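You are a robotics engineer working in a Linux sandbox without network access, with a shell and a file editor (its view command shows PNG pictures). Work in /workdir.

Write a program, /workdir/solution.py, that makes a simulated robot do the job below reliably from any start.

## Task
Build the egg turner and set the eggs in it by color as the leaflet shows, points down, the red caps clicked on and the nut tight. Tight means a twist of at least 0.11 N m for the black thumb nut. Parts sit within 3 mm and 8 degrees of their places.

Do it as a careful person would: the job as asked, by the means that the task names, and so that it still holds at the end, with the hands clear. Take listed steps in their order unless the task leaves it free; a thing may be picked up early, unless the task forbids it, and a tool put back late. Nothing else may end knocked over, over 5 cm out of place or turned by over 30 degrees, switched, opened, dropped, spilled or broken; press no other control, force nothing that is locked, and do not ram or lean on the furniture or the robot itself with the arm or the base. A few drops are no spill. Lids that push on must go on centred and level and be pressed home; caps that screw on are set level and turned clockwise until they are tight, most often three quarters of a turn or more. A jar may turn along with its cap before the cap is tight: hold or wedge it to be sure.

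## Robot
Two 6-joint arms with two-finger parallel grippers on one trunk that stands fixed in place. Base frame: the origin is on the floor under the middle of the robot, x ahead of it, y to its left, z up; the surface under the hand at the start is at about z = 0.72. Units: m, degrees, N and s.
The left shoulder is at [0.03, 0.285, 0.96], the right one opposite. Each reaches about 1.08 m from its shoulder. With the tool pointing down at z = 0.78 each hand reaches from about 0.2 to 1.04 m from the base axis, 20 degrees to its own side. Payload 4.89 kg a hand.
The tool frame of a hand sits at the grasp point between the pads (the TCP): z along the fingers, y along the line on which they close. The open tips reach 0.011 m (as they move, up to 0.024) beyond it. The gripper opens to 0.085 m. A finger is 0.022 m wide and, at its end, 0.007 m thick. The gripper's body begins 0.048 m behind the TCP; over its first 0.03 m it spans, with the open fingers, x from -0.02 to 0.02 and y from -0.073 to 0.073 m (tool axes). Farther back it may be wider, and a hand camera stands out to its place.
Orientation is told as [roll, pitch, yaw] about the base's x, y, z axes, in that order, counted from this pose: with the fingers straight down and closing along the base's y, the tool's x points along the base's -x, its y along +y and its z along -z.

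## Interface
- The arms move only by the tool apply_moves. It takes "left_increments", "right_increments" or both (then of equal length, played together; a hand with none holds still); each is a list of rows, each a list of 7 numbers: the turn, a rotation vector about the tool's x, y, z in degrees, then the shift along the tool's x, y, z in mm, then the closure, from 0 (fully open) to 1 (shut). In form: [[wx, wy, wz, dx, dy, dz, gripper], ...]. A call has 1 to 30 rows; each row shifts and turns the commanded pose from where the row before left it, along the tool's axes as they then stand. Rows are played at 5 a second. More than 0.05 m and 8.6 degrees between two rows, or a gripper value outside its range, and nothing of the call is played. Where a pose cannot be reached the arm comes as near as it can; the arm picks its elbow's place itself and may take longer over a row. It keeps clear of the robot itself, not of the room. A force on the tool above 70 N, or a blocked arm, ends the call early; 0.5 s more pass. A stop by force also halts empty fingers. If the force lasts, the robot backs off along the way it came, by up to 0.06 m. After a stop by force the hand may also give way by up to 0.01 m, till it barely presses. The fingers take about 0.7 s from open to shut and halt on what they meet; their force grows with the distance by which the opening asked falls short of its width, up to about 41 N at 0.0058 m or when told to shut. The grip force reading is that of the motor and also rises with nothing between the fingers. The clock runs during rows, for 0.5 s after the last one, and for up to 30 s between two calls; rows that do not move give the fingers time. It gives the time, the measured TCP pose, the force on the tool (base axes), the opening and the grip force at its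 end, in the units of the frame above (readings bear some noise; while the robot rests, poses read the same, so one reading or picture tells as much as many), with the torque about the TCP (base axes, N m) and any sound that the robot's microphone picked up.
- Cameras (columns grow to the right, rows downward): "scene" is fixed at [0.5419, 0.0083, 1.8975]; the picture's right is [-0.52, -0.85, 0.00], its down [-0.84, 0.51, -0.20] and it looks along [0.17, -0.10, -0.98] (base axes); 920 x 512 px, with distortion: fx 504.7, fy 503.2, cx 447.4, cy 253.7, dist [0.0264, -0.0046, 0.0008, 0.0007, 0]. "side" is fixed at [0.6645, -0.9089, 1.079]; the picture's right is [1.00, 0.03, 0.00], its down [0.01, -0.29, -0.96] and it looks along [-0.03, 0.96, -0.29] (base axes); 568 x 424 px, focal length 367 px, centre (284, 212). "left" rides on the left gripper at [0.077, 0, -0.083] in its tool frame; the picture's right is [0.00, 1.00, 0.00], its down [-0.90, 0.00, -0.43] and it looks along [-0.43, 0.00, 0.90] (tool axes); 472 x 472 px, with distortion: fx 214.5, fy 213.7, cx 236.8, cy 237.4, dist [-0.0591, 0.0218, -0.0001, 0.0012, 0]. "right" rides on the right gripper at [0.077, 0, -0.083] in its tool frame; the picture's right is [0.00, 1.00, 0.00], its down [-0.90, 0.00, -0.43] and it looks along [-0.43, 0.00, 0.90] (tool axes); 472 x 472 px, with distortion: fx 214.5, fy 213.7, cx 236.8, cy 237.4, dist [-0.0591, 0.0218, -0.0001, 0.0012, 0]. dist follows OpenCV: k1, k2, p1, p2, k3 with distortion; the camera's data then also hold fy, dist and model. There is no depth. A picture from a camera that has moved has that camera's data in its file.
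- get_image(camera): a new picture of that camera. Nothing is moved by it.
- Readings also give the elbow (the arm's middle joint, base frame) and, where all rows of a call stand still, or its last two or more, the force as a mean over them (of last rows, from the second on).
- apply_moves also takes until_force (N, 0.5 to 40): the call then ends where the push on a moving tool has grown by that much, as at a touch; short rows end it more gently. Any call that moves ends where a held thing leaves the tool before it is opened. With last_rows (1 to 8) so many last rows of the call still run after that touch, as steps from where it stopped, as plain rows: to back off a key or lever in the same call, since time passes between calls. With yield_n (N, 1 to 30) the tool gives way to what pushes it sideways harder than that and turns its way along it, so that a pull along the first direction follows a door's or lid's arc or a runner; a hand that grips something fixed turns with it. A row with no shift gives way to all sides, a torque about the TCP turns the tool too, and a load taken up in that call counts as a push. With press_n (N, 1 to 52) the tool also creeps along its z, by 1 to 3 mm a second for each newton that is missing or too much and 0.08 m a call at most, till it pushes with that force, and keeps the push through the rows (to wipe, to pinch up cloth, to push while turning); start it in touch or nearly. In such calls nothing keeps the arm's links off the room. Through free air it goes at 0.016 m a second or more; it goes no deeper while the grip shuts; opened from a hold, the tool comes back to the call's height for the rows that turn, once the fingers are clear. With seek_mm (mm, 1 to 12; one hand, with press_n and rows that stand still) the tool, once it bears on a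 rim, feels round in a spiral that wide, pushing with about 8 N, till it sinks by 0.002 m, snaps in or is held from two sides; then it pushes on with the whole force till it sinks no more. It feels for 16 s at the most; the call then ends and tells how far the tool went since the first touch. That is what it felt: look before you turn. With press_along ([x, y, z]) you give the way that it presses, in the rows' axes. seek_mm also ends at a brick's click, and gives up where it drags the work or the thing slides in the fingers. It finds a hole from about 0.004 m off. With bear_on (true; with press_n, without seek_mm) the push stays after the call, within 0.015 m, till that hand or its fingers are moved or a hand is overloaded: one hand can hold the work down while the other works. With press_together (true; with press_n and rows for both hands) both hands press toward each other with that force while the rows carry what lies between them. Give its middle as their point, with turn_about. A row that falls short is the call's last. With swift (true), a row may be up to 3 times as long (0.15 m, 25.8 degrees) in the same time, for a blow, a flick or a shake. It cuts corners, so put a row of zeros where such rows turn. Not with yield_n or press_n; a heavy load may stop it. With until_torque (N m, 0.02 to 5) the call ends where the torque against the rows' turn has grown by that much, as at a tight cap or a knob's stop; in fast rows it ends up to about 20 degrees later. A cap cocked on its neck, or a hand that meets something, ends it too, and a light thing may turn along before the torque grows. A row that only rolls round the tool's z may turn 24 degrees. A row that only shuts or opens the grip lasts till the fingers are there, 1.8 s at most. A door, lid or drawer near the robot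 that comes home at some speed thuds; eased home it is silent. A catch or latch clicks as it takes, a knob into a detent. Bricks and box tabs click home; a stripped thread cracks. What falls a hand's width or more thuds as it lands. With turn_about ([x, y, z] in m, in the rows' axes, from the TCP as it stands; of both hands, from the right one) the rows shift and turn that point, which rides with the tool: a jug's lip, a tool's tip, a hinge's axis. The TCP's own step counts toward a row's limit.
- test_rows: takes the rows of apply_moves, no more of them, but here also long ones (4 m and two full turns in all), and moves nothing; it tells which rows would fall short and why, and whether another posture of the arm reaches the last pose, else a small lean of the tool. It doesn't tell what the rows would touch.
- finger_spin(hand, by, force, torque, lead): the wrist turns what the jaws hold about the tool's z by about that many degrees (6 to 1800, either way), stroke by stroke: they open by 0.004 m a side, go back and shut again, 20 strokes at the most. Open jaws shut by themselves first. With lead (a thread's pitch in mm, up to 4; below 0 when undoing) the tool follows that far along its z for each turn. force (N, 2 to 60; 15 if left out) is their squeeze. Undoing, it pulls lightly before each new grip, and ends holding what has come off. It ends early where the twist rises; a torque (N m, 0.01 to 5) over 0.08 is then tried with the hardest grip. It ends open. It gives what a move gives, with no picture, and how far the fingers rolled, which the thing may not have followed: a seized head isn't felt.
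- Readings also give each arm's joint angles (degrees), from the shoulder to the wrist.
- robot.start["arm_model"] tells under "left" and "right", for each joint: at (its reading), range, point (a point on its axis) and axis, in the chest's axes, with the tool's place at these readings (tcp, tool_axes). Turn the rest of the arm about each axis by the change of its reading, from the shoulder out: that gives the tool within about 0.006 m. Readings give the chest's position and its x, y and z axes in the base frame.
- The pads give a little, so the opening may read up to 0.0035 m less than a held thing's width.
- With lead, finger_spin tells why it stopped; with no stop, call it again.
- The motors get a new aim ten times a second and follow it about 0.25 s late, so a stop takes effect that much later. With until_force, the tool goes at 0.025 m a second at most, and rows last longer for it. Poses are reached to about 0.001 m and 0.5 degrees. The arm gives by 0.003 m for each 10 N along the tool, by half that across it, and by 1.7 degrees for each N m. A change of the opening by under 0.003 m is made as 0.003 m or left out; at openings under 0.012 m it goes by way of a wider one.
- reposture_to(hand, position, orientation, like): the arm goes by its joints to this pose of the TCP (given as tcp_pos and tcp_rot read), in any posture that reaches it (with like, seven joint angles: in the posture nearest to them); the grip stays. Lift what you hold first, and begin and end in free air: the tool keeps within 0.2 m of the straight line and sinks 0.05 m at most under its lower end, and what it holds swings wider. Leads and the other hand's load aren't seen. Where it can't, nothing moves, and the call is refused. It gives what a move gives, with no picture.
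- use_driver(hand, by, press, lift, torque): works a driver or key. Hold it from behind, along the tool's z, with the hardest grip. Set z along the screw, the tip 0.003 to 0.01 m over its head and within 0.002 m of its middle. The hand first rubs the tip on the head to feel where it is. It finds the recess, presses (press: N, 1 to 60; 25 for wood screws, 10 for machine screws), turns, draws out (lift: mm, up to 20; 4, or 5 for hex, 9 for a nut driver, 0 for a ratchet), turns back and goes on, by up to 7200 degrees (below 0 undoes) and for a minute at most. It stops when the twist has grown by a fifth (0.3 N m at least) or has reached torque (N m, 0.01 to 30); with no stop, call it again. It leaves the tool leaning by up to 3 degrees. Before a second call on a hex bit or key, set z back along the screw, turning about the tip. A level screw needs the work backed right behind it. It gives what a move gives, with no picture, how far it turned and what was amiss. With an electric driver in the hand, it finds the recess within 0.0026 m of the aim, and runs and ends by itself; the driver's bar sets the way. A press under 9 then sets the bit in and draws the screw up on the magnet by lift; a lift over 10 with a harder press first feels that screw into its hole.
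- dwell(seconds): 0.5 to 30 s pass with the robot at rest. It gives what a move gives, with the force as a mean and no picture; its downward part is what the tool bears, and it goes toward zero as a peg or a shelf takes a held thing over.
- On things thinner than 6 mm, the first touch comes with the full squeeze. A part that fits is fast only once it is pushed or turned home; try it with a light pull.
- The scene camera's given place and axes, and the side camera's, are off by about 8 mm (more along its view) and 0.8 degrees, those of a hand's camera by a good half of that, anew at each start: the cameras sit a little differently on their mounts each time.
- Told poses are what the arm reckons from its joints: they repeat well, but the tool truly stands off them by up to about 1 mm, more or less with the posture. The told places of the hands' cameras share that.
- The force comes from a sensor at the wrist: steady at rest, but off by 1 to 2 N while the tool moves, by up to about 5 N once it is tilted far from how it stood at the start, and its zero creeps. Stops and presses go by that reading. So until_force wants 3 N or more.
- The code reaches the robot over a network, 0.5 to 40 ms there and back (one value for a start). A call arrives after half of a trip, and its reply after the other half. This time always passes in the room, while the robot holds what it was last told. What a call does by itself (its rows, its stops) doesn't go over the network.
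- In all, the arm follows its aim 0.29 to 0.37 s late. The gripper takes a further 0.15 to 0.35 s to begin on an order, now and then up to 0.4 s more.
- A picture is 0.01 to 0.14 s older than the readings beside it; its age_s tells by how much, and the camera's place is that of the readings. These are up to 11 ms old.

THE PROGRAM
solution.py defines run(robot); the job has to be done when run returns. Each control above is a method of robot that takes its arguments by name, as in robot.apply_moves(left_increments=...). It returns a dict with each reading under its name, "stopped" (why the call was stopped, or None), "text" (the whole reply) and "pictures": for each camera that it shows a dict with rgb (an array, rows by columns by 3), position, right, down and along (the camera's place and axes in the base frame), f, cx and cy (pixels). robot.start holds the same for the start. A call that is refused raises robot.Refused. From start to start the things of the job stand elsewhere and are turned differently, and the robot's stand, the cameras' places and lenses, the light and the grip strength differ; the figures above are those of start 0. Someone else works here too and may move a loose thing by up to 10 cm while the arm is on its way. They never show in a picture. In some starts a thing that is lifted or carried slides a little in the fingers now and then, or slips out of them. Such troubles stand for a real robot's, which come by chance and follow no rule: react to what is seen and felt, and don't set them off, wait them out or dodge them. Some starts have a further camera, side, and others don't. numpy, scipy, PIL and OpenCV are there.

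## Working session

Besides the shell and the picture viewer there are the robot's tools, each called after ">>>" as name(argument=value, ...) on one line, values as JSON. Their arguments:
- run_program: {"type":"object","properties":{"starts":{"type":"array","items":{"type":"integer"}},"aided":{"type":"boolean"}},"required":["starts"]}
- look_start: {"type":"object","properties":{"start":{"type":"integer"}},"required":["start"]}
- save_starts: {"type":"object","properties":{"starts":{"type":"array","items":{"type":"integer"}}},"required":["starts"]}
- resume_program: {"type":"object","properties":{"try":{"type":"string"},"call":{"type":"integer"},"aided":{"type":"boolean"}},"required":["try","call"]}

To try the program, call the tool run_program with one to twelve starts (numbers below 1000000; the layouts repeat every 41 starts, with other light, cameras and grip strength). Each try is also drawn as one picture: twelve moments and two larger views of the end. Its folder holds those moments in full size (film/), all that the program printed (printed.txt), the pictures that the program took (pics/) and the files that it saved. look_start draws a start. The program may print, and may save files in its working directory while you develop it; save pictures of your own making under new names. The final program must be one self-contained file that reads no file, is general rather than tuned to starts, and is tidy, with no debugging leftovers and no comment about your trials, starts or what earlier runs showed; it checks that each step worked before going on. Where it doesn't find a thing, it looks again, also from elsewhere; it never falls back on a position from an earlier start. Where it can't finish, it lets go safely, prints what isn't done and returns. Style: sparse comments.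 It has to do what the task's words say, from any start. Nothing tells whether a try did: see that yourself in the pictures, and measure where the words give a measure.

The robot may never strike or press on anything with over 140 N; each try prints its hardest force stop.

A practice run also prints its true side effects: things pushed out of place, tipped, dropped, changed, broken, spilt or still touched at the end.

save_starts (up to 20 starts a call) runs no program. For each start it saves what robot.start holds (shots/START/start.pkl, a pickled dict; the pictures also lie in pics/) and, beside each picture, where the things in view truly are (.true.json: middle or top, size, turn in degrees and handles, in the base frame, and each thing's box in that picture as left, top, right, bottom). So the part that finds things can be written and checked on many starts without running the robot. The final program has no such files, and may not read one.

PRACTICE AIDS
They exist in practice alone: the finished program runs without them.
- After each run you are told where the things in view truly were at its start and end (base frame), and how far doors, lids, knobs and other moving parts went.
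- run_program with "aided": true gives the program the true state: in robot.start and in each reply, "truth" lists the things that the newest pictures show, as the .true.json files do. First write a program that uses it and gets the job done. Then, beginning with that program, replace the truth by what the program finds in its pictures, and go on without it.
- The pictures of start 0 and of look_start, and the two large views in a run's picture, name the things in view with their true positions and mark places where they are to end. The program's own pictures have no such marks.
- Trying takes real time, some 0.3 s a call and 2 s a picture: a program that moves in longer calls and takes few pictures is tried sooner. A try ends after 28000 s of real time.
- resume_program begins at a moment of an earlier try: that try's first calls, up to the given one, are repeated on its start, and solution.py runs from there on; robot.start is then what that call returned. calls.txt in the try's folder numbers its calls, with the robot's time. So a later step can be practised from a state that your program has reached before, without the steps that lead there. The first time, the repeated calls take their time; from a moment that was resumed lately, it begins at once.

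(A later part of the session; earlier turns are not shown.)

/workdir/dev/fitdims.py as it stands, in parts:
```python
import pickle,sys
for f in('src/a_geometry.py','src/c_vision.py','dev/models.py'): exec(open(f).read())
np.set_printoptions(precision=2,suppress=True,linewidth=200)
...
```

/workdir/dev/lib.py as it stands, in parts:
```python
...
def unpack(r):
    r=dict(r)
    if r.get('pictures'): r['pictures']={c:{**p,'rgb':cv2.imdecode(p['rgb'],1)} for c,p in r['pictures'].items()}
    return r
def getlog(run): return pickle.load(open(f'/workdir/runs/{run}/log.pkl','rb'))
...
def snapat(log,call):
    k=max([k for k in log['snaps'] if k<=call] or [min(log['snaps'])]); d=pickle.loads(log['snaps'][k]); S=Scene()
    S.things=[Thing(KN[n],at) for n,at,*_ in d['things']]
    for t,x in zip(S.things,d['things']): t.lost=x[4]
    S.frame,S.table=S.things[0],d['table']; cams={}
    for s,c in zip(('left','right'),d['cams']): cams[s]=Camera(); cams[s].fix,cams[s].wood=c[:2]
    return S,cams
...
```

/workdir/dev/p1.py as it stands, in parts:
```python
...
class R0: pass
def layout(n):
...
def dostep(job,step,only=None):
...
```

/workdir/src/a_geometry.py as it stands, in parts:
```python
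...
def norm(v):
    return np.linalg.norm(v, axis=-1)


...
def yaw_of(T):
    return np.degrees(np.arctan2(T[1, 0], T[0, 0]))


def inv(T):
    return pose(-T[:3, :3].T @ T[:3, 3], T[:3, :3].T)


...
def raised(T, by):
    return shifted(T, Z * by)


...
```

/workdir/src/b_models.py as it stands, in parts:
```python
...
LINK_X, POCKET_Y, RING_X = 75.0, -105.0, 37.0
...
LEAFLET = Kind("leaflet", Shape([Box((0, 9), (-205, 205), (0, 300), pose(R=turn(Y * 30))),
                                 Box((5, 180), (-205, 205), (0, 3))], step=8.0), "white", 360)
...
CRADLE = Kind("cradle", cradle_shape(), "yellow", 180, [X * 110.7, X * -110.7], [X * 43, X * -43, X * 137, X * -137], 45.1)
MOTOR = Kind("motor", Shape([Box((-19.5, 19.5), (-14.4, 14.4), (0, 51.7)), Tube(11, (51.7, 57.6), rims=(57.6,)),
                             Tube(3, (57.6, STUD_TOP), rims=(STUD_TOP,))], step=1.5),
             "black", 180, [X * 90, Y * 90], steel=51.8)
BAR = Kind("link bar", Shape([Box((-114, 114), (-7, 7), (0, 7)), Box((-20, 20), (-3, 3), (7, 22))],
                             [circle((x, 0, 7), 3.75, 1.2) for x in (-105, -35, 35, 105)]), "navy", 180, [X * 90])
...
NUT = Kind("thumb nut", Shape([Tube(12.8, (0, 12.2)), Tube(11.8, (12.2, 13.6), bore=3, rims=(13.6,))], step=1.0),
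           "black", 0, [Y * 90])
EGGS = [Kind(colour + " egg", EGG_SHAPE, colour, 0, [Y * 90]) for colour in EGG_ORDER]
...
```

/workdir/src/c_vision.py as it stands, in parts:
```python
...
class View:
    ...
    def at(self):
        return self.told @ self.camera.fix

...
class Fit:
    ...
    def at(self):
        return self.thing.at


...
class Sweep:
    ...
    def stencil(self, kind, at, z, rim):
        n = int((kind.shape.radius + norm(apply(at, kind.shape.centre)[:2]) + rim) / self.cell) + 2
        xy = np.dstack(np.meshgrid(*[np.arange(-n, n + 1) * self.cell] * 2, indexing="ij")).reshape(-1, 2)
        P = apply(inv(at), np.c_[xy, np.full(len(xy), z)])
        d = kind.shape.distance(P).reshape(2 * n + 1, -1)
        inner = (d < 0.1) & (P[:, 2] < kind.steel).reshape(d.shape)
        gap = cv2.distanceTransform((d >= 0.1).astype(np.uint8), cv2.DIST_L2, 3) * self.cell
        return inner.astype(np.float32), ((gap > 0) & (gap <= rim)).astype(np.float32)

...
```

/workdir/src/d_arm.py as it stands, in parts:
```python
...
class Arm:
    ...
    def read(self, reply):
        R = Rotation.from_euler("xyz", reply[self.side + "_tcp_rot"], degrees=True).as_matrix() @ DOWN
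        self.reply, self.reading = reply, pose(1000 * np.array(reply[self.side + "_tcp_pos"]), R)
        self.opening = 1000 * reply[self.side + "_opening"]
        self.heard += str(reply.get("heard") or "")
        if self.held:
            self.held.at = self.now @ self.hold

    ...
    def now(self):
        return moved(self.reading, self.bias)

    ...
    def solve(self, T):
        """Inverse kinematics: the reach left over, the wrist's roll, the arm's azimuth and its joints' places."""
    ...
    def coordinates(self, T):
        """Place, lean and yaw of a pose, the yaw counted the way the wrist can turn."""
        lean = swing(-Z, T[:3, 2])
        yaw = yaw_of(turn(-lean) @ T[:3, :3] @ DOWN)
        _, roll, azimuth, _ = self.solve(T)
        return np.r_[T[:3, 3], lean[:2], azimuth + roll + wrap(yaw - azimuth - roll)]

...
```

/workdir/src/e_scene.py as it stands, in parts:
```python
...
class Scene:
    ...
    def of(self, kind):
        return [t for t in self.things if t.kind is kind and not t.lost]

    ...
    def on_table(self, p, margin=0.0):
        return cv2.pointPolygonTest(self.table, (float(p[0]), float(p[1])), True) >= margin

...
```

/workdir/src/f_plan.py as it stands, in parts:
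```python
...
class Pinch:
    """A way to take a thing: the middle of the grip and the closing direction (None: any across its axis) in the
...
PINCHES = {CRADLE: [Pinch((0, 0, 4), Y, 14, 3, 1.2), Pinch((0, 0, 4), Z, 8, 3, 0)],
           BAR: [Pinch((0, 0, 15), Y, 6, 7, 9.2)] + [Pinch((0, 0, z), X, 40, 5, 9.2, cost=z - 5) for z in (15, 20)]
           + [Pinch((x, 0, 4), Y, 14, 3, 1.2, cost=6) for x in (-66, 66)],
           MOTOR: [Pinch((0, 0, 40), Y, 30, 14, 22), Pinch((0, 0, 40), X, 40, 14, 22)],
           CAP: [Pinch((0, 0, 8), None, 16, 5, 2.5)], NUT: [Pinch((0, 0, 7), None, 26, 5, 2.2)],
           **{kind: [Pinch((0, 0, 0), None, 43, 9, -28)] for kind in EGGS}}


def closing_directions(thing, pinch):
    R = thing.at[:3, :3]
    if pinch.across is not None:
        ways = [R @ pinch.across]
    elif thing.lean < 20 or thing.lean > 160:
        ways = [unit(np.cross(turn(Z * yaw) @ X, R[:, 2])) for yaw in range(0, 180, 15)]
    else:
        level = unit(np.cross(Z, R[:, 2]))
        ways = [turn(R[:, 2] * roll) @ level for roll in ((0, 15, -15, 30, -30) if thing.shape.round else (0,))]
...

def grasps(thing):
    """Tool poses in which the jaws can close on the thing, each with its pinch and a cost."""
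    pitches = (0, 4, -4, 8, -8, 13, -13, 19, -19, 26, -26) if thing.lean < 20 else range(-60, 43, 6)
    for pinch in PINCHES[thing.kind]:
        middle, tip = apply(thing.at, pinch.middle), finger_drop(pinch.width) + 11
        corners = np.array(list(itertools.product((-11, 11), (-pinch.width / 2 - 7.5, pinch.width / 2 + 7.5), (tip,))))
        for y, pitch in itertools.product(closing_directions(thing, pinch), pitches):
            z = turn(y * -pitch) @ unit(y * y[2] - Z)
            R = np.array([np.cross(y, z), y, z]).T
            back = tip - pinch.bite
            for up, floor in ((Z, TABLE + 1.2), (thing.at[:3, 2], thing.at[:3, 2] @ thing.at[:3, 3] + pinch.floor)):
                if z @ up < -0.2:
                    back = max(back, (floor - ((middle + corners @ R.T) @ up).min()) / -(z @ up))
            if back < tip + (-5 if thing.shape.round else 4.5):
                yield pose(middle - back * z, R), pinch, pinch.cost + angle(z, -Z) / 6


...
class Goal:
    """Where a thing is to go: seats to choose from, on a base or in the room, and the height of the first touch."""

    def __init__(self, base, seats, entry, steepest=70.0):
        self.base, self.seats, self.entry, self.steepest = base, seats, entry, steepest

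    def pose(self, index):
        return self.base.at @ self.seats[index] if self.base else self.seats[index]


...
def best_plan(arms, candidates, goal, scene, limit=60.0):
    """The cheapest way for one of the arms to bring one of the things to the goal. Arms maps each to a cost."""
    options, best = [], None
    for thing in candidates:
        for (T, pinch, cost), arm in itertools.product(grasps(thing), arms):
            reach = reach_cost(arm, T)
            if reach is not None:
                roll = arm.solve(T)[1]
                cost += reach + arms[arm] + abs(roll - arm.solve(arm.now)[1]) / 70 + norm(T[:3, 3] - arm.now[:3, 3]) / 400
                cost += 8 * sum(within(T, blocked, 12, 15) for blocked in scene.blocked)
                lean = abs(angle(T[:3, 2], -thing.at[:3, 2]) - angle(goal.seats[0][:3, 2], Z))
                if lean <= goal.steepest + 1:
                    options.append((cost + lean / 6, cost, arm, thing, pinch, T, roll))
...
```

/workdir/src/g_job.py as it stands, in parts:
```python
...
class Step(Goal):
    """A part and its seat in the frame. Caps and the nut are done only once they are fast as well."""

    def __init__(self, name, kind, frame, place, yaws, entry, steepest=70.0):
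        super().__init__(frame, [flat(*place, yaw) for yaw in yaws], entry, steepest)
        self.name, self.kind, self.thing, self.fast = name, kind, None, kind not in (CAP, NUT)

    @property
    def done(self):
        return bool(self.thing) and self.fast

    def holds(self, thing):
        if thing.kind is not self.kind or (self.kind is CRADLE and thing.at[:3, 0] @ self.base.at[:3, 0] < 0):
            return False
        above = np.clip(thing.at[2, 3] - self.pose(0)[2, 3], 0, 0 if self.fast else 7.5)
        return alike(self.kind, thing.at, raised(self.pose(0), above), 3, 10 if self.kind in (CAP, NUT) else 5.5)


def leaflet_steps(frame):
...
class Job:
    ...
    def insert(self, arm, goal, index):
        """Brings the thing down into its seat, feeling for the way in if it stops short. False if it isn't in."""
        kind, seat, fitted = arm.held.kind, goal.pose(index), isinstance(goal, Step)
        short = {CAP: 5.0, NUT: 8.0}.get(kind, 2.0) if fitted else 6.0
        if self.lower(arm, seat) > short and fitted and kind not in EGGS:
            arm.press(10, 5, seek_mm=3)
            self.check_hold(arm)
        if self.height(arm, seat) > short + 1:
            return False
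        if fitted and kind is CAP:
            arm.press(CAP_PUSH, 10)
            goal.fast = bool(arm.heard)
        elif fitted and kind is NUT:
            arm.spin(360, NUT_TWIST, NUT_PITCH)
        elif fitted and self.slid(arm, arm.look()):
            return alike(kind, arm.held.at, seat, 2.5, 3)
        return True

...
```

```bash
cd /workdir && sed -n 281,540p src/g_job.py
```

```text
        short = {CAP: 5.0, NUT: 8.0}.get(kind, 2.0) if fitted else 6.0
        if self.lower(arm, seat) > short and fitted and kind not in EGGS:
            arm.press(10, 5, seek_mm=3)
            self.check_hold(arm)
        if self.height(arm, seat) > short + 1:
            return False
        if fitted and kind is CAP:
            arm.press(CAP_PUSH, 10)
            goal.fast = bool(arm.heard)
        elif fitted and kind is NUT:
            arm.spin(360, NUT_TWIST, NUT_PITCH)
        elif fitted and self.slid(arm, arm.look()):
            return alike(kind, arm.held.at, seat, 2.5, 3)
        return True

    def put(self, arm, goal, width):
        thing, scene, hover = arm.held, self.scene, goal.entry + (3 if arm.held.kind in EGGS else 15)
        for _ in range(4):
            _, index, opening = best_place(arm, thing, arm.hold, goal, width, scene.besides(thing), arm.solve(arm.now)[1])
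            if index is None:
                raise Mishap(f"the {thing.kind.name} lies badly in the hand")
            self.travel(arm, self.aim(arm, goal.pose(index), hover))
            if self.line_up(arm, goal, index):
                if self.insert(arm, goal, index):
                    break
                arm.rise(max(0.0, hover - self.height(arm, goal.pose(index))))
        else:
            raise Mishap(f"the {thing.kind.name} didn't go in")
        arm.held, thing.base = None, goal.base
        scene.move(thing, raised(goal.pose(index), 5 * (thing.kind is NUT and isinstance(goal, Step))))
        arm.jaws(opening)
        arm.rise(55)
        self.confirm(arm, thing)

    def confirm(self, arm, thing):
        """Checks that a thing just let go of is where it was left; if not, finds out where it is."""
        before = thing.at
        shows = self.scene.refit(thing, [arm.look()], stiffness((1, 1, 0.3, 1, 1, 1)), 3)
        if shows is False or not alike(thing.kind, before, thing.at, 2.3, 4):
            self.find_again(thing)

    def carry(self, plan, goal):
        plan = self.approach(plan, goal)
        self.pick(plan)
        self.put(plan.arm, goal, plan.pinch.width)

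    def stopovers(self, thing, goal):
        """Places to set a thing down on its way to the goal, the handiest first."""
        target, kind = goal.pose(0), thing.kind

        def effort(p):
            return max(norm(p - arm.shoulder) for arm in self.arms) + norm(p - target[:3, 3]) / 3

        if kind in EGGS:
            cups = sorted(free_cups(self.scene, thing), key=lambda cup: effort(apply(cup[0].at, cup[1])))
            for lean in (0, 30, 60, 90, 120):
                for board, p in cups if lean == 0 or lean < thing.lean + (-25 if thing.base else 25) else ():
                    yield Goal(board, [flat(*p, yaw) @ leaning_in_cup(lean) @ spin for yaw in ANY_YAW
                                       for spin in (np.eye(4), HALF_TURN)[:1 + (lean > 0)]], 14.5)
            return
        turns = np.array(sorted(range(-180, 180, 15), key=abs))
        for rest in sorted(kind.rests + kind.tips, key=lambda rest: angle(rest[:3, 2], Z)):
            lean, yaws = angle(rest[:3, 2], Z), yaw_of(target) + turns[:13 if kind is CRADLE and thing.lean < 20 else None]
            if lean > max(20, thing.lean - 20):
                yaws = turns[:5] - np.degrees(np.arctan2(-rest[1, 2], -rest[0, 2]))
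            if lean < thing.lean + 25:
                yield from itertools.islice(free_spots(self.scene, thing, rest, effort, yaws), 6)

    def rearrange(self, thing, goal):
        """Moves a thing to where, and turns it so that, it can be taken for the goal. False if there is no way."""
        if thing.kind in EGGS:
            views = self.inspect(thing.middle, 120, (-60, 60), 0.0)
            fit = self.scene.match(thing, views, self.scene.covers(views, thing), doubt=4)
            if fit.sharp < 0.6:
                self.find_again(thing)
                return True
            self.scene.move(thing, fit.at)
        for stopover in self.stopovers(thing, goal):
            at, thing.at = thing.at, stopover.pose(0)
            onward = angle(at[:3, 2], Z) > 20 or self.plan([thing], goal)
            thing.at = at
            plan = onward and self.plan([thing], stopover)
            if plan:
                self.carry(plan, stopover)
                return True
        return False

    def set_down(self, arm, goal):
        """Empties the hand: onto a free place if one is in reach, else straight down onto what is below."""
        thing, width = arm.held, arm.gripped + 0.5
        try:
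            for stopover in self.stopovers(thing, goal):
                if best_place(arm, thing, arm.hold, stopover, width, self.scene.besides(thing))[1] is not None:
                    self.put(arm, stopover, width)
                    break
        except Mishap as mishap:
            print(f"setting down the {thing.kind.name}: {mishap}")
        if arm.held:
            self.let_go(arm)
            self.find_again(thing)

    def let_go(self, arm):
        fall = arm.held.points[:, 2].min() - TABLE + 3
        arm.play([raised(arm.now, -h) for h in np.arange(0, max(fall, 1), 3.0)], until_force=4)
        arm.held = None
        arm.jaws(arm.gripped + 12)
        arm.rise(70)

    # ------------------------------------------------------------ making fast

    def over(self, step, opening, tips):
        """The arm, and its most upright pose, that has the fingertips at that height on the axis of the step's seat."""
        spot = apply(step.pose(0), Z * tips)
        for pitch, roll, arm in itertools.product((0, 1, 2, 3, 4, 6, 9, 13), (0, 45, -45, 90, -90),
                                                  sorted(self.arms, key=lambda a: a is not self.active)):
            out = spot - arm.shoulder
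            T = hand_pose(spot, np.degrees(np.arctan2(out[1], out[0])), pitch) @ pose(R=turn(Z * roll))
            T = T @ pose(-Z * (finger_drop(opening) + 11))
            if reach_cost(arm, T, 22) is not None and column_gap(arm, T, opening, self.scene.besides(step.thing), 2.0, 30) > 1:
                return arm, T
        raise Mishap(f"the {step.name} is out of reach")

    def come_over(self, step, opening, tips):
        arm, T = self.over(step, opening, tips)
        arm.shape_jaws(opening)
        self.travel(arm, arm.within_reach(raised(T, 35), 1.0))
        self.scene.refit(step.base, [arm.look()], TRIM, 3)
        return self.over(step, opening, tips)

    def click(self, step):
        """Pushes a cap home with the shut fingertips."""
        arm, T = self.come_over(step, 0, 16)
        arm.heard = ""
        arm.play([arm.within_reach(raised(T, h), 0.5) for h in (25, 15, *np.arange(10, -3, -1.5))], until_force=5)
        arm.press(CAP_PUSH, 12)
        eased = arm.now[2, 3] - T[2, 3]
        arm.rise(50)
        step.fast = bool(arm.heard) or eased < 1

    def tighten(self, step):
        """Runs the nut down its stud till it takes the twist."""
        arm, T = self.come_over(step, 38, 4.5)
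        arm.play([arm.within_reach(raised(T, h), 0.5) for h in np.arange(25, -1, -5)], until_force=5)
        for _ in range(3):
            stopped = arm.spin(1020, NUT_TWIST, NUT_PITCH)
            if stopped:
                break
            arm.jaws(38)
            arm.go(T, 10)
        arm.jaws(38)
        arm.rise(55)
        self.scene.move(step.thing, step.pose(0))
        self.confirm(arm, step.thing)
        step.fast = "rose to the torque" in stopped and step.thing.at[2, 3] < step.pose(0)[2, 3] + 2

    # ------------------------------------------------------------ the steps

    def take_stock(self, step):
        """Notes whether the step's seat holds its part."""
        step.thing = next((t for t in self.scene.besides(*(a.held for a in self.arms)) if step.holds(t)), None)
        if step.thing:
            step.thing.base = step.base
            self.scene.move(step.thing, step.thing.at)
        elif step.kind in (CAP, NUT):
            step.fast = False

    def attempt(self, step):
        if step.thing:
            return self.click(step) if step.kind is CAP else self.tighten(step)
        free = self.scene.besides(step.base, *(s.thing for s in self.steps))
        column = np.vstack([raised(step.pose(0), h)[:3, 3] + step.kind.shape.few @ step.pose(0)[:3, :3].T for h in (0, 15)])
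        in_the_way = [t for t in free if t.kind in PINCHES and gap_to(column, [t], 2.0) < 2]
        things = in_the_way or [t for t in free if t.kind is step.kind]
        if not things:
            self.search(self.scene.frame.middle)
            raise Mishap(f"no {step.kind.name} was found")
        plan = self.plan([t for t in things if t.kind is step.kind and t.lean < 20], step)
        if plan:
            self.carry(plan, step)
        elif not any(self.rearrange(thing, step) for thing in things):
            self.find_again(things[0])
            raise Mishap(f"no {step.kind.name} can be reached")

    def dare(self, step, action, *arguments):
        """Does something toward a step; after a mishap the hands are left empty."""
        try:
            return action(*arguments)
        except (Mishap, self.robot.Refused) as mishap:
            print(f"{step.name}: {mishap}")
            if self.active.held:
                self.set_down(self.active, step)
            return True

    def stand_eggs(self):
        """Stands lying eggs in the board's cups, where they can't roll and aren't fenced in later."""
        for step in self.steps:
            for _ in range(3):
                lying = [t for t in self.scene.of(step.kind) if t.kind in EGGS and t.lean > 20]
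                if not lying or not self.dare(step, self.rearrange, lying[0], step):
                    break

    def build(self):
        for step in self.steps:
            for _ in range(8):
                if step.done:
                    break
                self.dare(step, self.attempt, step)
                self.take_stock(step)
            if not step.done and step.kind not in EGGS:
                return

    def review(self):
        """Looks at the work from several sides. Eggs that lean and caps that stand proud are to be done again."""
        scene = self.scene
        views = self.inspect(scene.frame.middle, 170, pitch=22.0)
        self.follow(scene.frame, views)
        for step in [s for s in self.steps if s.done]:
            thing = step.thing
            covers = scene.covers(views, thing)
            fit = scene.match(thing, views, covers, NEAR, 3)
            if fit.sharp > 0.5 and fit.seen > 0.5:
                scene.move(thing, fit.at)
            elif thing.kind in EGGS:
                self.find_again(thing)
            if thing.kind in EGGS:
                self.take_stock(step)
            elif thing.kind is CAP and thing.at[2, 3] > step.pose(0)[2, 3] + 1.3:
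                step.fast = False

    def work(self):
        self.survey()
        self.stand_eggs()
        for _ in range(3):
            self.build()
            done = [s for s in self.steps if s.done]
            self.review()
            if all(s.done for s in done):
                break

    def finish(self):
        for arm in sorted(self.arms, key=lambda a: a is not self.active):
            if arm.held:
                self.let_go(arm)
            self.park(arm)
        left = [s.name for s in self.steps if not s.done or not s.holds(s.thing)] if self.steps else ["everything"]
        print("not done: " + ", ".join(left) if left else "the egg turner is built and loaded")


def run(robot):
    job = Job(robot)
    try:
        job.work()
    except (Mishap, robot.Refused) as mishap:
        print(mishap)
    finally:
        job.finish()
```

```bash
cd /workdir && cat dev/mk.sh dev/wrap.py dev/sab.py dev/lib.py dev/ed.py dev/m1.py dev/p1.py dev/p2.py
```

```text
#!/bin/bash
# mk.sh [extra files...]  -> solution.py with dev wrapper
cd /workdir; cat src/*.py dev/wrap.py "$@" > solution.py; python3 -c "import ast;ast.parse(open('solution.py').read())"


# ---------------------------------------------------------------- dev only
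import pickle as _pickle, time as _time, traceback as _tb, os as _os
np.set_printoptions(precision=2, suppress=True, linewidth=220)
_LOG, _SNAPS, _TRACE, _JOB = [], {}, [], []
_KINDS = {k.name: k for k in [FRAME, LEAFLET, *LOOKS]}


def _say(*a):
    t = _JOB[0].active.reply['time_s'] if _JOB else 0
    _TRACE.append(f'[{len(_LOG)} {t}] ' + ' '.join(str(x) for x in a))
    if _os.environ.get('ECHO'): print(_TRACE[-1])


def _pack(r):
    r = dict(r)
    if r.get('pictures'):
        r['pictures'] = {c: {**p, 'rgb': cv2.imencode('.png', np.ascontiguousarray(p['rgb']))[1]} for c, p in r['pictures'].items() if c in ('left', 'right')}
    return r


class _Robot:
    def __init__(self, robot):
        self.robot, self.start, self.Refused = robot, robot.start, robot.Refused

    def __getattr__(self, name):
        def call(**kw):
            try:
                r = getattr(self.robot, name)(**kw)
            except self.Refused as e:
                _LOG.append((name, kw, {'refused': str(e)})); _say('REFUSED', name, e); raise
            _LOG.append((name, kw, r if REPLAY else _pack(r)))
            opts = {k: v for k, v in kw.items() if 'increments' not in k and k != 'press_along'}
            extra = {k: v for k, v in r.items() if not k.startswith(('left', 'right', 'chest')) and k not in ('text', 'pictures', 'truth', 'time_s') and v}
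            if name != 'get_image' and (extra or opts):
                s = 'right' if 'right_increments' in kw or kw.get('hand') == 'right' else 'left'
                lines = [l for l in r['text'].split('\n') if not l.startswith(('left', 'right', 'chest', 'time_s'))]
                _say('  ', name, opts, 'z %.1f' % (1000 * r[s + '_tcp_pos'][2]), 'F', r[s + '_ft_force'], 'open', r[s + '_opening'], ' | '.join(l[:70] if 'as was asked' in l else l for l in lines))
            return r
        return call


def _snap(job):
    idx = lambda t: None if t is None else next(i for i, x in enumerate(job.scene.things) if x is t)
    return _pickle.dumps(dict(things=[(t.kind.name, t.at, idx(t.base), t.seat, t.lost) for t in job.scene.things], table=job.scene.table,
        cams=[(a.camera.fix, a.camera.wood, a.bias, a.closure, idx(a.held), a.hold, getattr(a, 'gripped', 0)) for a in job.arms],
        active=job.arms.index(job.active), steps=[idx(s.thing) for s in job.steps], fast=[s.fast for s in job.steps]))


def _restore(job, blob):
    d = _pickle.loads(blob); sc = job.scene
    sc.things = [Thing(_KINDS[n], at) for n, at, *_ in d['things']]; get = lambda i: None if i is None else sc.things[i]
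    for t, (_, _, b, seat, lost) in zip(sc.things, d['things']): t.base, t.seat, t.lost = get(b), seat, lost
    sc.table, sc.frame, sc.leaflet = d['table'], sc.of(FRAME)[0], (sc.of(LEAFLET) or [None])[0]
    for a, c in zip(job.arms, d['cams']): a.camera.fix, a.camera.wood, a.bias, a.closure, h, a.hold, a.gripped = c; a.held = get(h)
    job.active, job.steps = job.arms[d['active']], leaflet_steps(sc.frame)
    for k, (s, i) in enumerate(zip(job.steps, d['steps'])):
        s.thing = get(i); s.fast = d['fast'][k] if 'fast' in d else s.fast or i is not None
        if 'fast' not in d and s.thing and not s.kind.period: sc.move(s.thing, s.pose(0))


def _rel(job, t):
    T = inv(job.scene.frame.at) @ t.at
    return f'{t.kind.name} {T[:3, 3]} lean {swing(Z, T[:3, 2])[:2]}' + (f' yaw {yaw_of(T):.1f}' if t.kind.period else '')


def _hook(cls, name, before=None, after=None):
    f = getattr(cls, name)
    def g(self, *a, **k):
        x = before(self, *a, **k) if before else None
        r = f(self, *a, **k)
        if after: after(self, r, x, *a, **k)
        return r
    setattr(cls, name, g)


def _attempt(job, step):
    _SNAPS[len(_LOG)] = _snap(job); _say('=== ATTEMPT', step.name)


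_best_fit = best_fit
def best_fit(thing, views, prior, doubt, covers):
    f = _best_fit(thing, views, prior, doubt, covers)
    if len(views) == 1 or prior is not FLAT or thing.kind is FRAME or _os.environ.get('ALLFITS'):
        _say(f'   fit {thing.kind.name} score {f.score:.2f} sharp {f.sharp:.2f} seen {f.seen:.2f} moved', f.thing.middle - thing.middle, turn_of(f.at[:3, :3] @ thing.at[:3, :3].T))
    return f


_hook(Job, '__init__', after=lambda j, r, x, *a: _JOB.insert(0, j))
_hook(Job, 'attempt', _attempt)
_hook(Job, 'pick', lambda j, p: _say(f' pick {p.arm.side} cost {p.cost:.1f} at', p.grasp[:3, 3], f'lean {angle(p.grasp[:3, 2], -Z):.0f} roll {p.arm.solve(p.grasp)[1]:.0f} thing lean {p.thing.lean:.0f}'),
      lambda j, r, x, p: _say(f' gripped {p.arm.gripped:.1f} force', p.arm.reply[p.arm.side + '_finger_force']))
_hook(Job, 'lower', after=lambda j, r, x, arm, *a, **k: _say(f' lowered to {r:.1f}', _rel(j, arm.held)))
_hook(Job, 'line_up', after=lambda j, r, x, arm, *a: _say(' lined up', r, _rel(j, arm.held)))
_hook(Job, 'insert', after=lambda j, r, x, arm, *a: _say(' inserted', r, _rel(j, arm.held)))
_hook(Job, 'slid', lambda j, arm, v: arm.held.at, lambda j, r, x, arm, v: r and _say(' SLID', arm.now[:3, :3].T @ (arm.held.middle - apply(x, arm.held.shape.centre)), arm.now[:3, :3].T @ difference(arm.held.at, x)[3:]))
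_hook(Job, 'review', lambda j: (_SNAPS.__setitem__(len(_LOG), _snap(j)), _say('=== REVIEW')), lambda j, r, x: [_say('  ', s.name, s.done, s.thing and _rel(j, s.thing)) for s in j.steps])
_hook(Job, 'rearrange', lambda j, t, g: (_SNAPS.setdefault(len(_LOG), _snap(j)), _say('== REARRANGE', t.kind.name, t.middle, f'lean {t.lean:.0f}')))
_hook(Job, 'set_down', lambda j, *a: _say('== SET DOWN'))
_hook(Job, 'put', lambda j, arm, *a: arm.held, lambda j, r, t, *a: _say(' put', _rel(j, t)))
_hook(Job, 'search', lambda j, p, *a: j.scene.missing() and _say(' search', p, [k.name for k in j.scene.missing()]))
_hook(Scene, 'add', lambda s, t: _say('  add', t.kind.name, t.middle, f'lean {t.lean:.0f} yaw {yaw_of(t.at):.0f}'))
_hook(Mishap, '__init__', lambda m, *a: _say('!!! MISHAP', *a))
_run = run
RESUME = REPLAY = None


def run(robot):
    t0, r = _time.process_time(), _Robot(robot)
    if RESUME:
        old = _pickle.load(open(f'/workdir/runs/{RESUME[0]}/log.pkl', 'rb'))
        r.start = {**old['start'], **{k: v for k, v in robot.start.items() if k != 'pictures'}}
        Job.survey = lambda j: _restore(j, old['snaps'][RESUME[1]])
    try:
        _run(r)
    except Exception:
        _say(_tb.format_exc()); print(_tb.format_exc()[-200:])
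    _say('END cpu %.0f' % (_time.process_time() - t0))
    if not REPLAY:
        _pickle.dump(dict(start=r.start if RESUME else _pack(r.start), calls=_LOG, snaps=_SNAPS, resume=RESUME), open('log.pkl', 'wb'))
        open('trace.txt', 'w').write('\n'.join(_TRACE) + '\n')


# deliberate drops, to practise the recovery
_DROPS = {'cradle': [2], 'motor': [1], 'link bar': [1], 'cap': [1, 5], 'thumb nut': [1], 'brown egg': [1], 'blue egg': [2], 'white egg': [2]}
_N, _play, _travel, _ARMED = collections.Counter(), Arm.play, Job.travel, []
def _trav(j, arm, goal):
    if arm.held:
        _N[arm.held.kind.name] += 1
        if _N[arm.held.kind.name] in _DROPS.get(arm.held.kind.name, ()): _ARMED.append(arm)
    return _travel(j, arm, goal)
def _sab(arm, poses, partner=None, **o):
    if arm not in _ARMED: return _play(arm, poses, partner, **o)
    _ARMED.clear(); rng = np.random.default_rng(int(abs(arm.now[0, 3]) * 1000))
    rows = arm.rows(poses); k = int(len(rows) * rng.uniform(0.25, 1.0)); rows = (rows + arm.still(6))[:k + 3]
    for i in range(max(k - 1, 0), len(rows)): rows[i] = rows[i][:6] + [float(1 - (arm.gripped + 8) / OPEN)]
    rows += [[0] * 6 + [rows[-1][6]]] * 3
    for s in range(0, len(rows), 30): arm.note(arm.robot.apply_moves(**{arm.side + '_increments': rows[s:s + 30]}))
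    _say('### DROPPED', arm.held.kind.name, arm.held.middle, arm.heard)
    arm.jaws(OPEN * (1 - arm.closure)); return 'left the tool'
Job.travel, Arm.play = _trav, _sab
import pickle,sys,glob,time,json,os
for f in sorted(glob.glob('/workdir/src/*.py')): exec(compile(open(f).read(),f,'exec'))
np.set_printoptions(precision=2,suppress=True,linewidth=200)
def load(path,cams=None):
    log=pickle.load(open(path,'rb')); cams=cams or {'left':Camera(),'right':Camera()}
    V=[]
    for l in log:
        v=View(l['pic'],cams[l['side']],l['read'][l['side']+'_opening']*1000); v.side,v.tag,v.truth=l['side'],l['tag'],l.get('truth'); V.append(v)
    return V,cams
def grid(ims,cols,out='/tmp/a.png'):
    ims=list(ims)
    while len(ims)%cols: ims.append(ims[0]*0)
    cv2.imwrite(out,np.vstack([np.hstack(ims[i:i+cols]) for i in range(0,len(ims),cols)])[...,::-1])
def draw(v,things,size=500,pad=15,full=False,text='',others=(),all_edges=True,gamma=0.7):
    pts=[]
    for t in things:
        P,M,o=t.shape.edges(apply(inv(t.at),v.eye)); ok,uv=v.shows(apply(t.at,P),v.cover([x for x in others if x is not t])); k=v.inside(uv,0)&(apply(inv(v.at)@t.at,P)[:,2]>10)&(o|all_edges); pts.append((uv[k],o[k],ok[k]))
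    uv,o,ok=joined(pts) if pts else (np.zeros((0,2)),[],[])
    lo,hi=(np.zeros(2),v.size*1.) if full or not len(uv) else (np.maximum(uv.min(0)-pad,0),np.minimum(uv.max(0)+pad,471)); s=size/(hi-lo).max()
    im=cv2.warpAffine((255*(v.image/255.)**gamma).astype(np.uint8),np.array([[s,0,-lo[0]*s],[0,s,-lo[1]*s]]),(size,size),flags=cv2.INTER_CUBIC)
    for p,a,k in zip((uv-lo)*s,o,ok): cv2.circle(im,(int(p[0]*16),int(p[1]*16)),9 if full else 14,((0,255,0) if a else (255,0,255)) if k else (255,0,0),-1,cv2.LINE_AA,4)
    cv2.putText(im,text,(4,14),0,0.5,(255,255,0),1); return im
PAL=dict(wood=(120,90,50),white=(255,255,255),blue=(120,220,255),navy=(0,0,255),red=(255,0,0),board=(90,0,60),black=(0,0,0),yellow=(255,255,0),brown=(135,40,-50))
def classes(v): return np.clip(sum(v.colour(k)[...,None]*np.array(c) for k,c in PAL.items()),0,255).astype(np.uint8)
KINDS={'cradle':CRADLE,'motor':MOTOR,'bar':BAR,'cap':CAP,'nut':NUT,'frame':FRAME,'board':BOARD}
def true_things(truth):
    out=[]
    for t in truth:
        w=t['name'].split(); k=EGGS[EGG_ORDER.index(w[0])] if w[-1]=='egg' else KINDS[w[-1]]
        R=turn(Z*(t['yaw']+90*(k in(CRADLE,FRAME)))); c=np.array(t['centre'])*1000
        th=Thing(k,pose(c-R@k.shape.centre*(1,1,1) - (0,0,0),R)); th.tilt=t['tilt']; out.append(th)
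    return out
def unpack(r):
    r=dict(r)
    if r.get('pictures'): r['pictures']={c:{**p,'rgb':cv2.imdecode(p['rgb'],1)} for c,p in r['pictures'].items()}
    return r
def getlog(run): return pickle.load(open(f'/workdir/runs/{run}/log.pkl','rb'))
def rpose(r,side): return pose(1000*np.array(r[side+'_tcp_pos']),Rotation.from_euler("xyz", r[side + "_tcp_rot"], degrees=True).as_matrix()@DOWN)
KN={k.name:k for k in [FRAME,LEAFLET,*LOOKS]}
def snapat(log,call):
    k=max([k for k in log['snaps'] if k<=call] or [min(log['snaps'])]); d=pickle.loads(log['snaps'][k]); S=Scene()
    S.things=[Thing(KN[n],at) for n,at,*_ in d['things']]
    for t,x in zip(S.things,d['things']): t.lost=x[4]
    S.frame,S.table=S.things[0],d['table']; cams={}
    for s,c in zip(('left','right'),d['cams']): cams[s]=Camera(); cams[s].fix,cams[s].wood=c[:2]
    return S,cams
def viewat(log,call,cams):
    r=unpack(log['calls'][call-1][2]); (s,p),=r['pictures'].items()
    o=next((c[2][s+'_opening'] for c in log['calls'][call-1::-1] if s+'_opening' in c[2]),0.085)
    v=View(p,cams[s],o*1000); v.side=s; return v
def drawmap(v,things,name,**k):
    im=v.image; v.image=np.dstack([v.colour(name)*255]*3); out=draw(v,things,gamma=1,**k); v.image=im; return out
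def sub(p,*pairs):
    p='/workdir/'+p; s=open(p).read()
    for a,b in pairs:
        assert s.count(a)==1,(p,a,s.count(a))
        s=s.replace(a,b)
    open(p,'w').write(s)
import sys; sys.path.insert(0,'/workdir/dev'); from lib import *
log=getlog(sys.argv[1]); ims=[]
for k in map(int,sys.argv[3:]):
    r=unpack(log['calls'][k-1][2]); 
    for c,p in r['pictures'].items():
        im=(255*(p['rgb']/255.)**0.75).astype(np.uint8).copy(); cv2.putText(im,f'{k} {c}',(4,14),0,0.5,(255,255,0),1); ims.append(im)
grid(ims,int(sys.argv[2]))
exec(open('/workdir/dev/lib.py').read())
class R0: pass
def layout(n):
    r=R0(); r.start=pickle.load(open(f'shots/{n}/start.pkl','rb')); job=Job(r); S=job.scene
    tr=json.load(open(f'shots/{n}/pics/000_scene.true.json'))['things']; names=[t['name'] for t in tr]
    T=true_things(tr)
    for t,d in zip(T,tr):
        if t.kind in EGGS:
            t.at=pose(t.at[:3,3],turn(Z*d['yaw'])@turn(Y*d['tilt']))
        else: t.at[2,3]=TABLE
    fr=[t for t in T if t.kind is FRAME]
    f=f'/tmp/lay{n}.pkl'
    if not os.path.exists(f):
        V=[View(r.start['pictures'][a.side],a.camera,85) for a in job.arms]
        sw=Sweep(V, [], (300, -600), (1300, 900), 8.0)
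        fits=[Fit(Thing(FRAME,flat(*t.at[:2,3],TABLE,0)),[v],FLAT,16,[v.cover([])]) for t,_ in sw.search(FRAME, FRAME.rests, (3, 20, 40), 3, rim=24) for v in V]
        b=max(fits,key=lambda f:f.score*min(f.seen,.6)); print('   frame score %.2f'%b.score); S.frame=b.thing; S.things=[S.frame]; S.find_table(V); pickle.dump((S.frame.at,S.leaflet and S.leaflet.at,S.table),open(f,'wb'))
    F,Lf,tab=pickle.load(open(f,'rb'))
    S.frame=Thing(FRAME,flat(*F[:2,3],TABLE,yaw_of(F))); S.leaflet=Thing(LEAFLET,Lf if Lf is not None else flat(F[0,3]+230,F[1,3],TABLE,0))
    S.things=[S.frame,S.leaflet]+[t for t in T if t.kind is not FRAME]; S.table=tab
    if n==36: S.frame.at=flat(790,100); S.leaflet.at=flat(1010,60)
    S.table=cv2.convexHull(np.float32([(x,y) for x in (440,1240) for y in (F[1,3]-600,F[1,3]+600)]))[:,0]
    if not S.of(BOARD):
        cup=[(t,d) for t,d in zip(T,tr) if t.kind in EGGS and abs(t.at[2,3]-758)<1.5]
        V=[View(r.start['pictures'][a.side],a.camera,85) for a in job.arms]
        b=Sweep(V,[S.frame,S.leaflet],(400,-600),(1100,500)).search(BOARD,BOARD.rests,(6,20),1)[0][0]
        if cup:
            b.at=flat(*b.at[:2,3],TABLE,cup[0][1]['yaw']); C=apply(b.at,[(*xy,0) for xy in CUPS]); d=(cup[0][0].middle-C)*(1,1,0); b.at=shifted(b.at,d[norm(d).argmin()])
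        S.things.append(b)
    return job,Lf is not None
def dry(job,plan,goal):
    arm,thing=plan.arm,plan.thing; hold=hold_of(plan.grasp,thing)
    _,i,o=best_place(arm,thing,hold,goal,plan.pinch.width,job.scene.besides(thing),arm.solve(plan.grasp)[1])
    thing.at=goal.pose(i); thing.base=goal.base; T=thing.at@inv(hold); arm.reading=raised(T,55); job.active=arm
    a,b=angle(plan.grasp[:3,2],-Z),angle(T[:3,2],-Z)
    return arm.side[0].upper()+(f'{a:.0f}/{b:.0f}' if max(a,b)>1 else '')
def rearr(job,t,step):
    for so in job.stopovers(t,step):
        at,t.at=t.at,so.pose(0); onward=angle(at[:3,2],Z)>20 or job.plan([t],step); t.at=at
        plan=onward and job.plan([t],so)
        if plan: return dry(job,plan,so)+'>'
def dostep(job,step,only=None):
    s=''; S=job.scene
    for k in range(4):
        free=only or [t for t in S.besides(*[x.thing for x in job.steps]) if t.kind is step.kind]
        plan=job.plan([t for t in free if t.lean<20],step)
        if plan: step.thing=plan.thing; return s+dry(job,plan,step)
        r=next(filter(None,(rearr(job,t,step) for t in free)),None)
        if not r: break
        s+=r
    return s+'FAIL'
if __name__=='__main__':
  for n in eval(sys.argv[1]):
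    job,ok=layout(n); S=job.scene; job.steps=leaflet_steps(S.frame); out=[]; t0=time.time(); pre=[]
    for step in job.steps[::-1]:
        for k in range(3):
            L=[t for t in S.of(step.kind) if t.kind in EGGS and t.lean>20]
            if L: pre.append(rearr(job,L[0],step) or 'FAIL')
    if len(sys.argv)>2:
        rng=np.random.default_rng(n)
        for k,r in ((CRADLE,1),(MOTOR,1+n%2),(BAR,1),(CAP,1),(NUT,1)):
            t=S.of(k)[0]; t.at=flat(*t.at[:2,3],TABLE,yaw_of(t.at)+(rng.uniform(0,360) if k in (CAP,NUT,MOTOR) else 0))@k.rests[r]
        t=S.of(CAP)[1]; t.at=t.at@CAP.rests[2]
    out=[dostep(job,step) for step in job.steps]
    print(n,S.frame.at[:2,3].round(),'' if ok else 'noleaf',*pre,'|',' '.join(out[:3]),'| m',out[3],'b',out[4],'| c',*out[5:8],'| n',out[8],'| e',*out[9:],'t%.0f'%(time.time()-t0),flush=True)
# low_route dry run: p2.py "[layouts]"
import sys; _a=sys.argv; __name__='x'; exec(open('/workdir/dev/p1.py').read())
IM=[]
def dry(job,plan,goal):
    arm,thing=plan.arm,plan.thing; hold=hold_of(plan.grasp,thing); S=job.scene
    _,i,o=best_place(arm,thing,hold,goal,plan.pinch.width,S.besides(thing),arm.solve(plan.grasp)[1]); s=''
    if thing.kind in EGGS:
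        arm.reading=raised(plan.grasp,4); arm.held,arm.hold,arm.opening=thing,hold,42.5; t=time.time()
        P=low_route(arm,raised(goal.pose(i),goal.entry+3)@inv(hold),S); t=time.time()-t; arm.held=None
        if P is None: s='NONE'
        else:
            load=apply(hold,thing.shape.few); h=np.array([apply(T,load)[:,2].min()-TABLE for T in P])
            fine=[T for A,B in zip(P,P[1:]) for T in arm.between(A,B,3.0)]
            g=[hand_gap(arm,T,42.5,S.besides(thing),9.,load) for T in fine[2:]]
            s=f'(n{len(P)} h{h.max():.0f} hi{(h>38).sum()} g{min(g):.1f} {t:.0f}s)'
            im=np.full((400,400,3),255,np.uint8); px=lambda Q:np.c_[200-(Q[:,1]-S.frame.at[1,3]+100)/2.2,200-(Q[:,0]-S.frame.at[0,3]+30)/2.2].astype(int)
            for x in S.besides(thing):
                for p in px(apply(x.at,x.shape.points[::2])): cv2.circle(im,tuple(map(int,p)),0,(120,120,120))
            for p,k in zip(px(np.array([(T@hold)[:3,3] for T in P])),h): cv2.circle(im,tuple(map(int,p)),2,(0,160,0) if k<15 else (0,0,255) if k<38 else (255,0,0),-1)
            IM.append(im)
    thing.at=goal.pose(i); thing.base=goal.base; T=thing.at@inv(hold); arm.reading=raised(T,55); job.active=arm
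    return arm.side[0].upper()+s
for n in eval(_a[1]):
    job,ok=layout(n); S=job.scene; job.steps=leaflet_steps(S.frame); pre=[]
    for step in job.steps:
        for k in range(2):
            L=[t for t in S.of(step.kind) if t.kind in EGGS and t.lean>20]
            if L: pre.append(rearr(job,L[0],step) or 'FAIL')
    out=[dostep(job,step) for step in job.steps]
    print(n,*pre,'|',*out[9:],'FAIL' if 'FAIL' in ''.join(out) else '',flush=True)
if len(_a)>2: grid(IM[:15],5)
```

```bash
cd /workdir && cat > /tmp/e1.py <<'EOF'
import sys; sys.path.insert(0,'/workdir/dev'); from ed import sub
sub('src/c_vision.py',("""        gap = cv2.distanceTransform((d >= 0.1).astype(np.uint8), cv2.DIST_L2, 3) * self.cell
        return inner.astype(np.float32), ((gap > 0) & (gap <= rim)).astype(np.float32)""",
"""        gap = cv2.distanceTransform((d >= 0.1).astype(np.uint8), cv2.DIST_L2, 3)
        return inner.astype(np.float32), ((gap > 0) & (gap <= rim / self.cell)).astype(np.float32)"""))
sub('src/f_plan.py',("""           **{kind: [Pinch((0, 0, 0), None, 43, 9, -28)] for kind in EGGS}}
""","""           **{kind: [Pinch((0, 0, 0), None, 43, 9, -28)] for kind in EGGS}}

# Good enough to get a thing out of an awkward place, but not to fit it.
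MAKESHIFTS = {CRADLE: [Pinch((s * RING_X, 0, 4), Y, 46, 3, 1.2, cost=8) for s in (1, -1)]
              + [Pinch((s * LINK_X, 0, z), Y, 18, 8, 9, cost=10) for s in (1, -1) for z in (20, 36)]
              + [Pinch((s * RING_X, y, 4), Z, 8, 3, 0, cost=10) for s in (1, -1) for y in (20, -20)],
              BAR: [Pinch((x, 0, 3.5), Y, 14, 3, 1, cost=10) for x in (-95, -40, 40, 95)]
              + [Pinch((x, 0, 3.5), Z, 7, 4, 0, cost=8) for x in (-85, -50, 50, 85)],
              MOTOR: [Pinch((0, 0, z), way, width, 7, 2, cost=6) for z in (12, 26, 44) for way, width in ((Y, 30), (X, 40))]
              + [Pinch((0, 0, 70), None, 6, 5, 59, cost=12)]}
"""),
("""def grasps(thing):
""","""def grasps(thing, fitting):
"""),
("""    pitches = (0, 4, -4, 8, -8, 13, -13, 19, -19, 26, -26) if thing.lean < 20 else range(-60, 43, 6)
    for pinch in PINCHES[thing.kind]:""","""    pitches = (0, 4, -4, 8, -8, 13, -13, 19, -19, 26, -26) if thing.lean < 20 else range(-60, 43, 6)
    for pinch in PINCHES[thing.kind] + ([] if fitting else MAKESHIFTS.get(thing.kind, [])):"""),
('''the height of the first touch."""

''','''the height of the first touch."""

    fitted = False

'''),
("itertools.product(grasps(thing), arms)","itertools.product(grasps(thing, goal.fitted), arms)"))
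sub('src/g_job.py',('''are done only once they are fast as well."""

''','''are done only once they are fast as well."""

    fitted = True

'''),
("arm.held.kind, goal.pose(index), isinstance(goal, Step)","arm.held.kind, goal.pose(index), goal.fitted"),
("thing.kind is NUT and isinstance(goal, Step)","thing.kind is NUT and goal.fitted"))
EOF
python3 /tmp/e1.py; cat dev/p3.py | head -40; cat > dev/q1.py <<'EOF'
# q1.py run call kind : planner dry run from a snapshot
import sys; _a=sys.argv; __name__='x'; exec(open('/workdir/dev/p1.py').read())
def fromsnap(run,call):
    log=getlog(run); r=R0(); r.start=unpack(log['start']); job=Job(r); S,cams=snapat(log,call); job.scene=S; S.leaflet=(S.of(LEAFLET) or [None])[0]
    d=pickle.loads(log['snaps'][max(k for k in log['snaps'] if k<=call)]); job.steps=leaflet_steps(S.frame)
    for s,i in zip(job.steps,d['steps']): s.thing=None if i is None else S.things[i]
    return job
if len(_a)>3:
    job=fromsnap(_a[1],int(_a[2])); step=next(s for s in job.steps if not s.thing and s.kind.name==_a[3]); t=time.time()
    for x in job.scene.of(step.kind): T=inv(job.scene.frame.at)@x.at; print(T[:3,3],'lean',x.lean,'yaw',yaw_of(T))
    only=[min((x for x in job.scene.of(step.kind) if all(s.thing is not x for s in job.steps)),key=lambda x:norm(x.middle-job.scene.frame.middle))]
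    print(dostep(job,step,only),time.time()-t)
EOF
python3 dev/q1.py 015_start1 97 cradle; python3 dev/q1.py 015_start8 127 motor
```

```text
sys_argv=__import__('sys').argv; del sys_argv[1:]
exec(open('/workdir/dev/p2.py').read())
for n in (2,3,19):
    job,ok=layout(n); S=job.scene; e=[t for t in S.things if t.kind in EGGS and t.lean>20][0]; R=job.arms[1]
    rows=[]
    for T,pinch,c in grasps(e):
        rc=reach_cost(R,T)
        if rc is not None:
            rows.append((round(column_gap(R,T,52,S.besides(e),7.,85),1),round(hand_gap(R,T,52,[e],2.),1),round(angle(T[:3,2],-Z)),round(angle((inv(e.at)@T)[:3,2],-Z)),round(np.degrees(np.arcsin(T[2,1]))),round(R.solve(T)[1])))
    print(n,len(rows),sorted([tuple(map(float,r)) for r in rows],reverse=True)[:14])
[ 0.26 34.86 19.94] lean 0.11039776708657183 yaw -0.1759999737436006
[  0.53 -35.4   20.02] lean 0.25850971705891135 yaw -0.09339214047701962
[ 65.72 132.78   7.26] lean 0.0008614969545347932 yaw 39.518746871388835
L>L 0.5683779716491699
[ 200.32 -103.3    13.57] lean 90.00066481001528 yaw -52.62476188161834
R36/54>R 0.48366785049438477
```

```bash
cd /workdir && timeout 560 python3 dev/p2.py "[33,26]" show
```

```text
33 | L(n79 h32 hi0 g4.3 9s) L(n80 h32 hi0 g3.2 10s) L(n37 h32 hi0 g3.9 7s) RNONE R(n25 h32 hi0 g3.3 3s) R(n35 h32 hi0 g3.4 5s) 
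26 FAIL FAIL FAIL FAIL | R(n53 h33 hi0 g3.6 9s) R(n41 h36 hi0 g3.7 1s)>R(n39 h32 hi0 g3.5 7s) R(n45 h32 hi0 g3.5 4s) R(n44 h35 hi0 g3.6 4s) R(n23 h32 hi0 g3.5 3s) R(n38 h32 hi0 g3.3 3s) 
```

```bash
cd /workdir && cat > /tmp/d1.py <<'EOF'
import sys; sys.argv=['x','[]']; exec(open('/workdir/dev/p2.py').read())
job,ok=layout(26); S=job.scene
for t in S.things: print(t.kind.name,t.middle,round(t.lean),round(yaw_of(t.at)), t.at[:3,2] if t.lean>20 else '')
job,ok=layout(33); S=job.scene; job.steps=leaflet_steps(S.frame)
_lr=low_route
def low_route(arm,goal,S):
    P=_lr(arm,goal,S)
    if P is None:
        print('NONE',arm.side,arm.now[:3,3],arm.coordinates(arm.now),arm.coordinates(goal),arm.solve(arm.now)[:2],arm.solve(goal)[:2],arm.solve(raised(goal,20))[:2]); print(S.table,S.on_table(arm.now[:2,3],70))
    return P
out=[dostep(job,step) for step in job.steps[:13]]
EOF
python3 /tmp/d1.py; ls shots/26/pics
```

```text
frame [790.01  96.82 752.25] 0 0 
leaflet [1086.43  183.8   847.69] 0 9 
cradle [791. 338. 752.] 0 -29 
cradle [800. 646. 752.] 0 -170 
cradle [742. 487. 752.] 0 -2 
motor [ 593. -373.  758.] 0 -7 
link bar [702. 568. 731.] 0 179 
brown egg [ 803. -195.  758.] 0 -90 
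brown egg [ 604. -330.  741.] 84 166 [-0.96  0.24  0.1 ]
blue egg [ 613. -135.  748.] 0 141 
blue egg [ 874. -213.  748.] 0 -94 
white egg [ 803. -120.  758.] 0 -90 
white egg [ 728. -195.  758.] 0 -90 
cap [923.  -28.  727.8] 0 -133 
cap [ 877.  -103.   727.8] 0 126 
cap [993.  -71.  727.8] 0 72 
thumb nut [ 890.  -343.   726.8] 0 178 
egg board [ 765. -195.  732.] 0 -90 
NONE right [ 736.   -322.    765.27] [ 736.   -322.    765.27    0.     -0.     15.  ] [757.77 138.43 793.37   0.    -0.    45.94] (np.float64(245.13956231409918), np.float64(18.06413701542499)) (np.float64(29.682334591380254), np.float64(15.900379593554536)) (np.float64(27.5140923410313), np.float64(15.900379593554536))
[[1240.    704.05]
 [ 440.    704.05]
 [ 440.   -495.95]
 [1240.   -495.95]] True
000_left.json
000_left.png
000_left.true.json
000_right.json
000_right.png
000_right.true.json
000_scene.json
000_scene.png
000_scene.true.json
000_side.json
000_side.png
000_side.true.json
```

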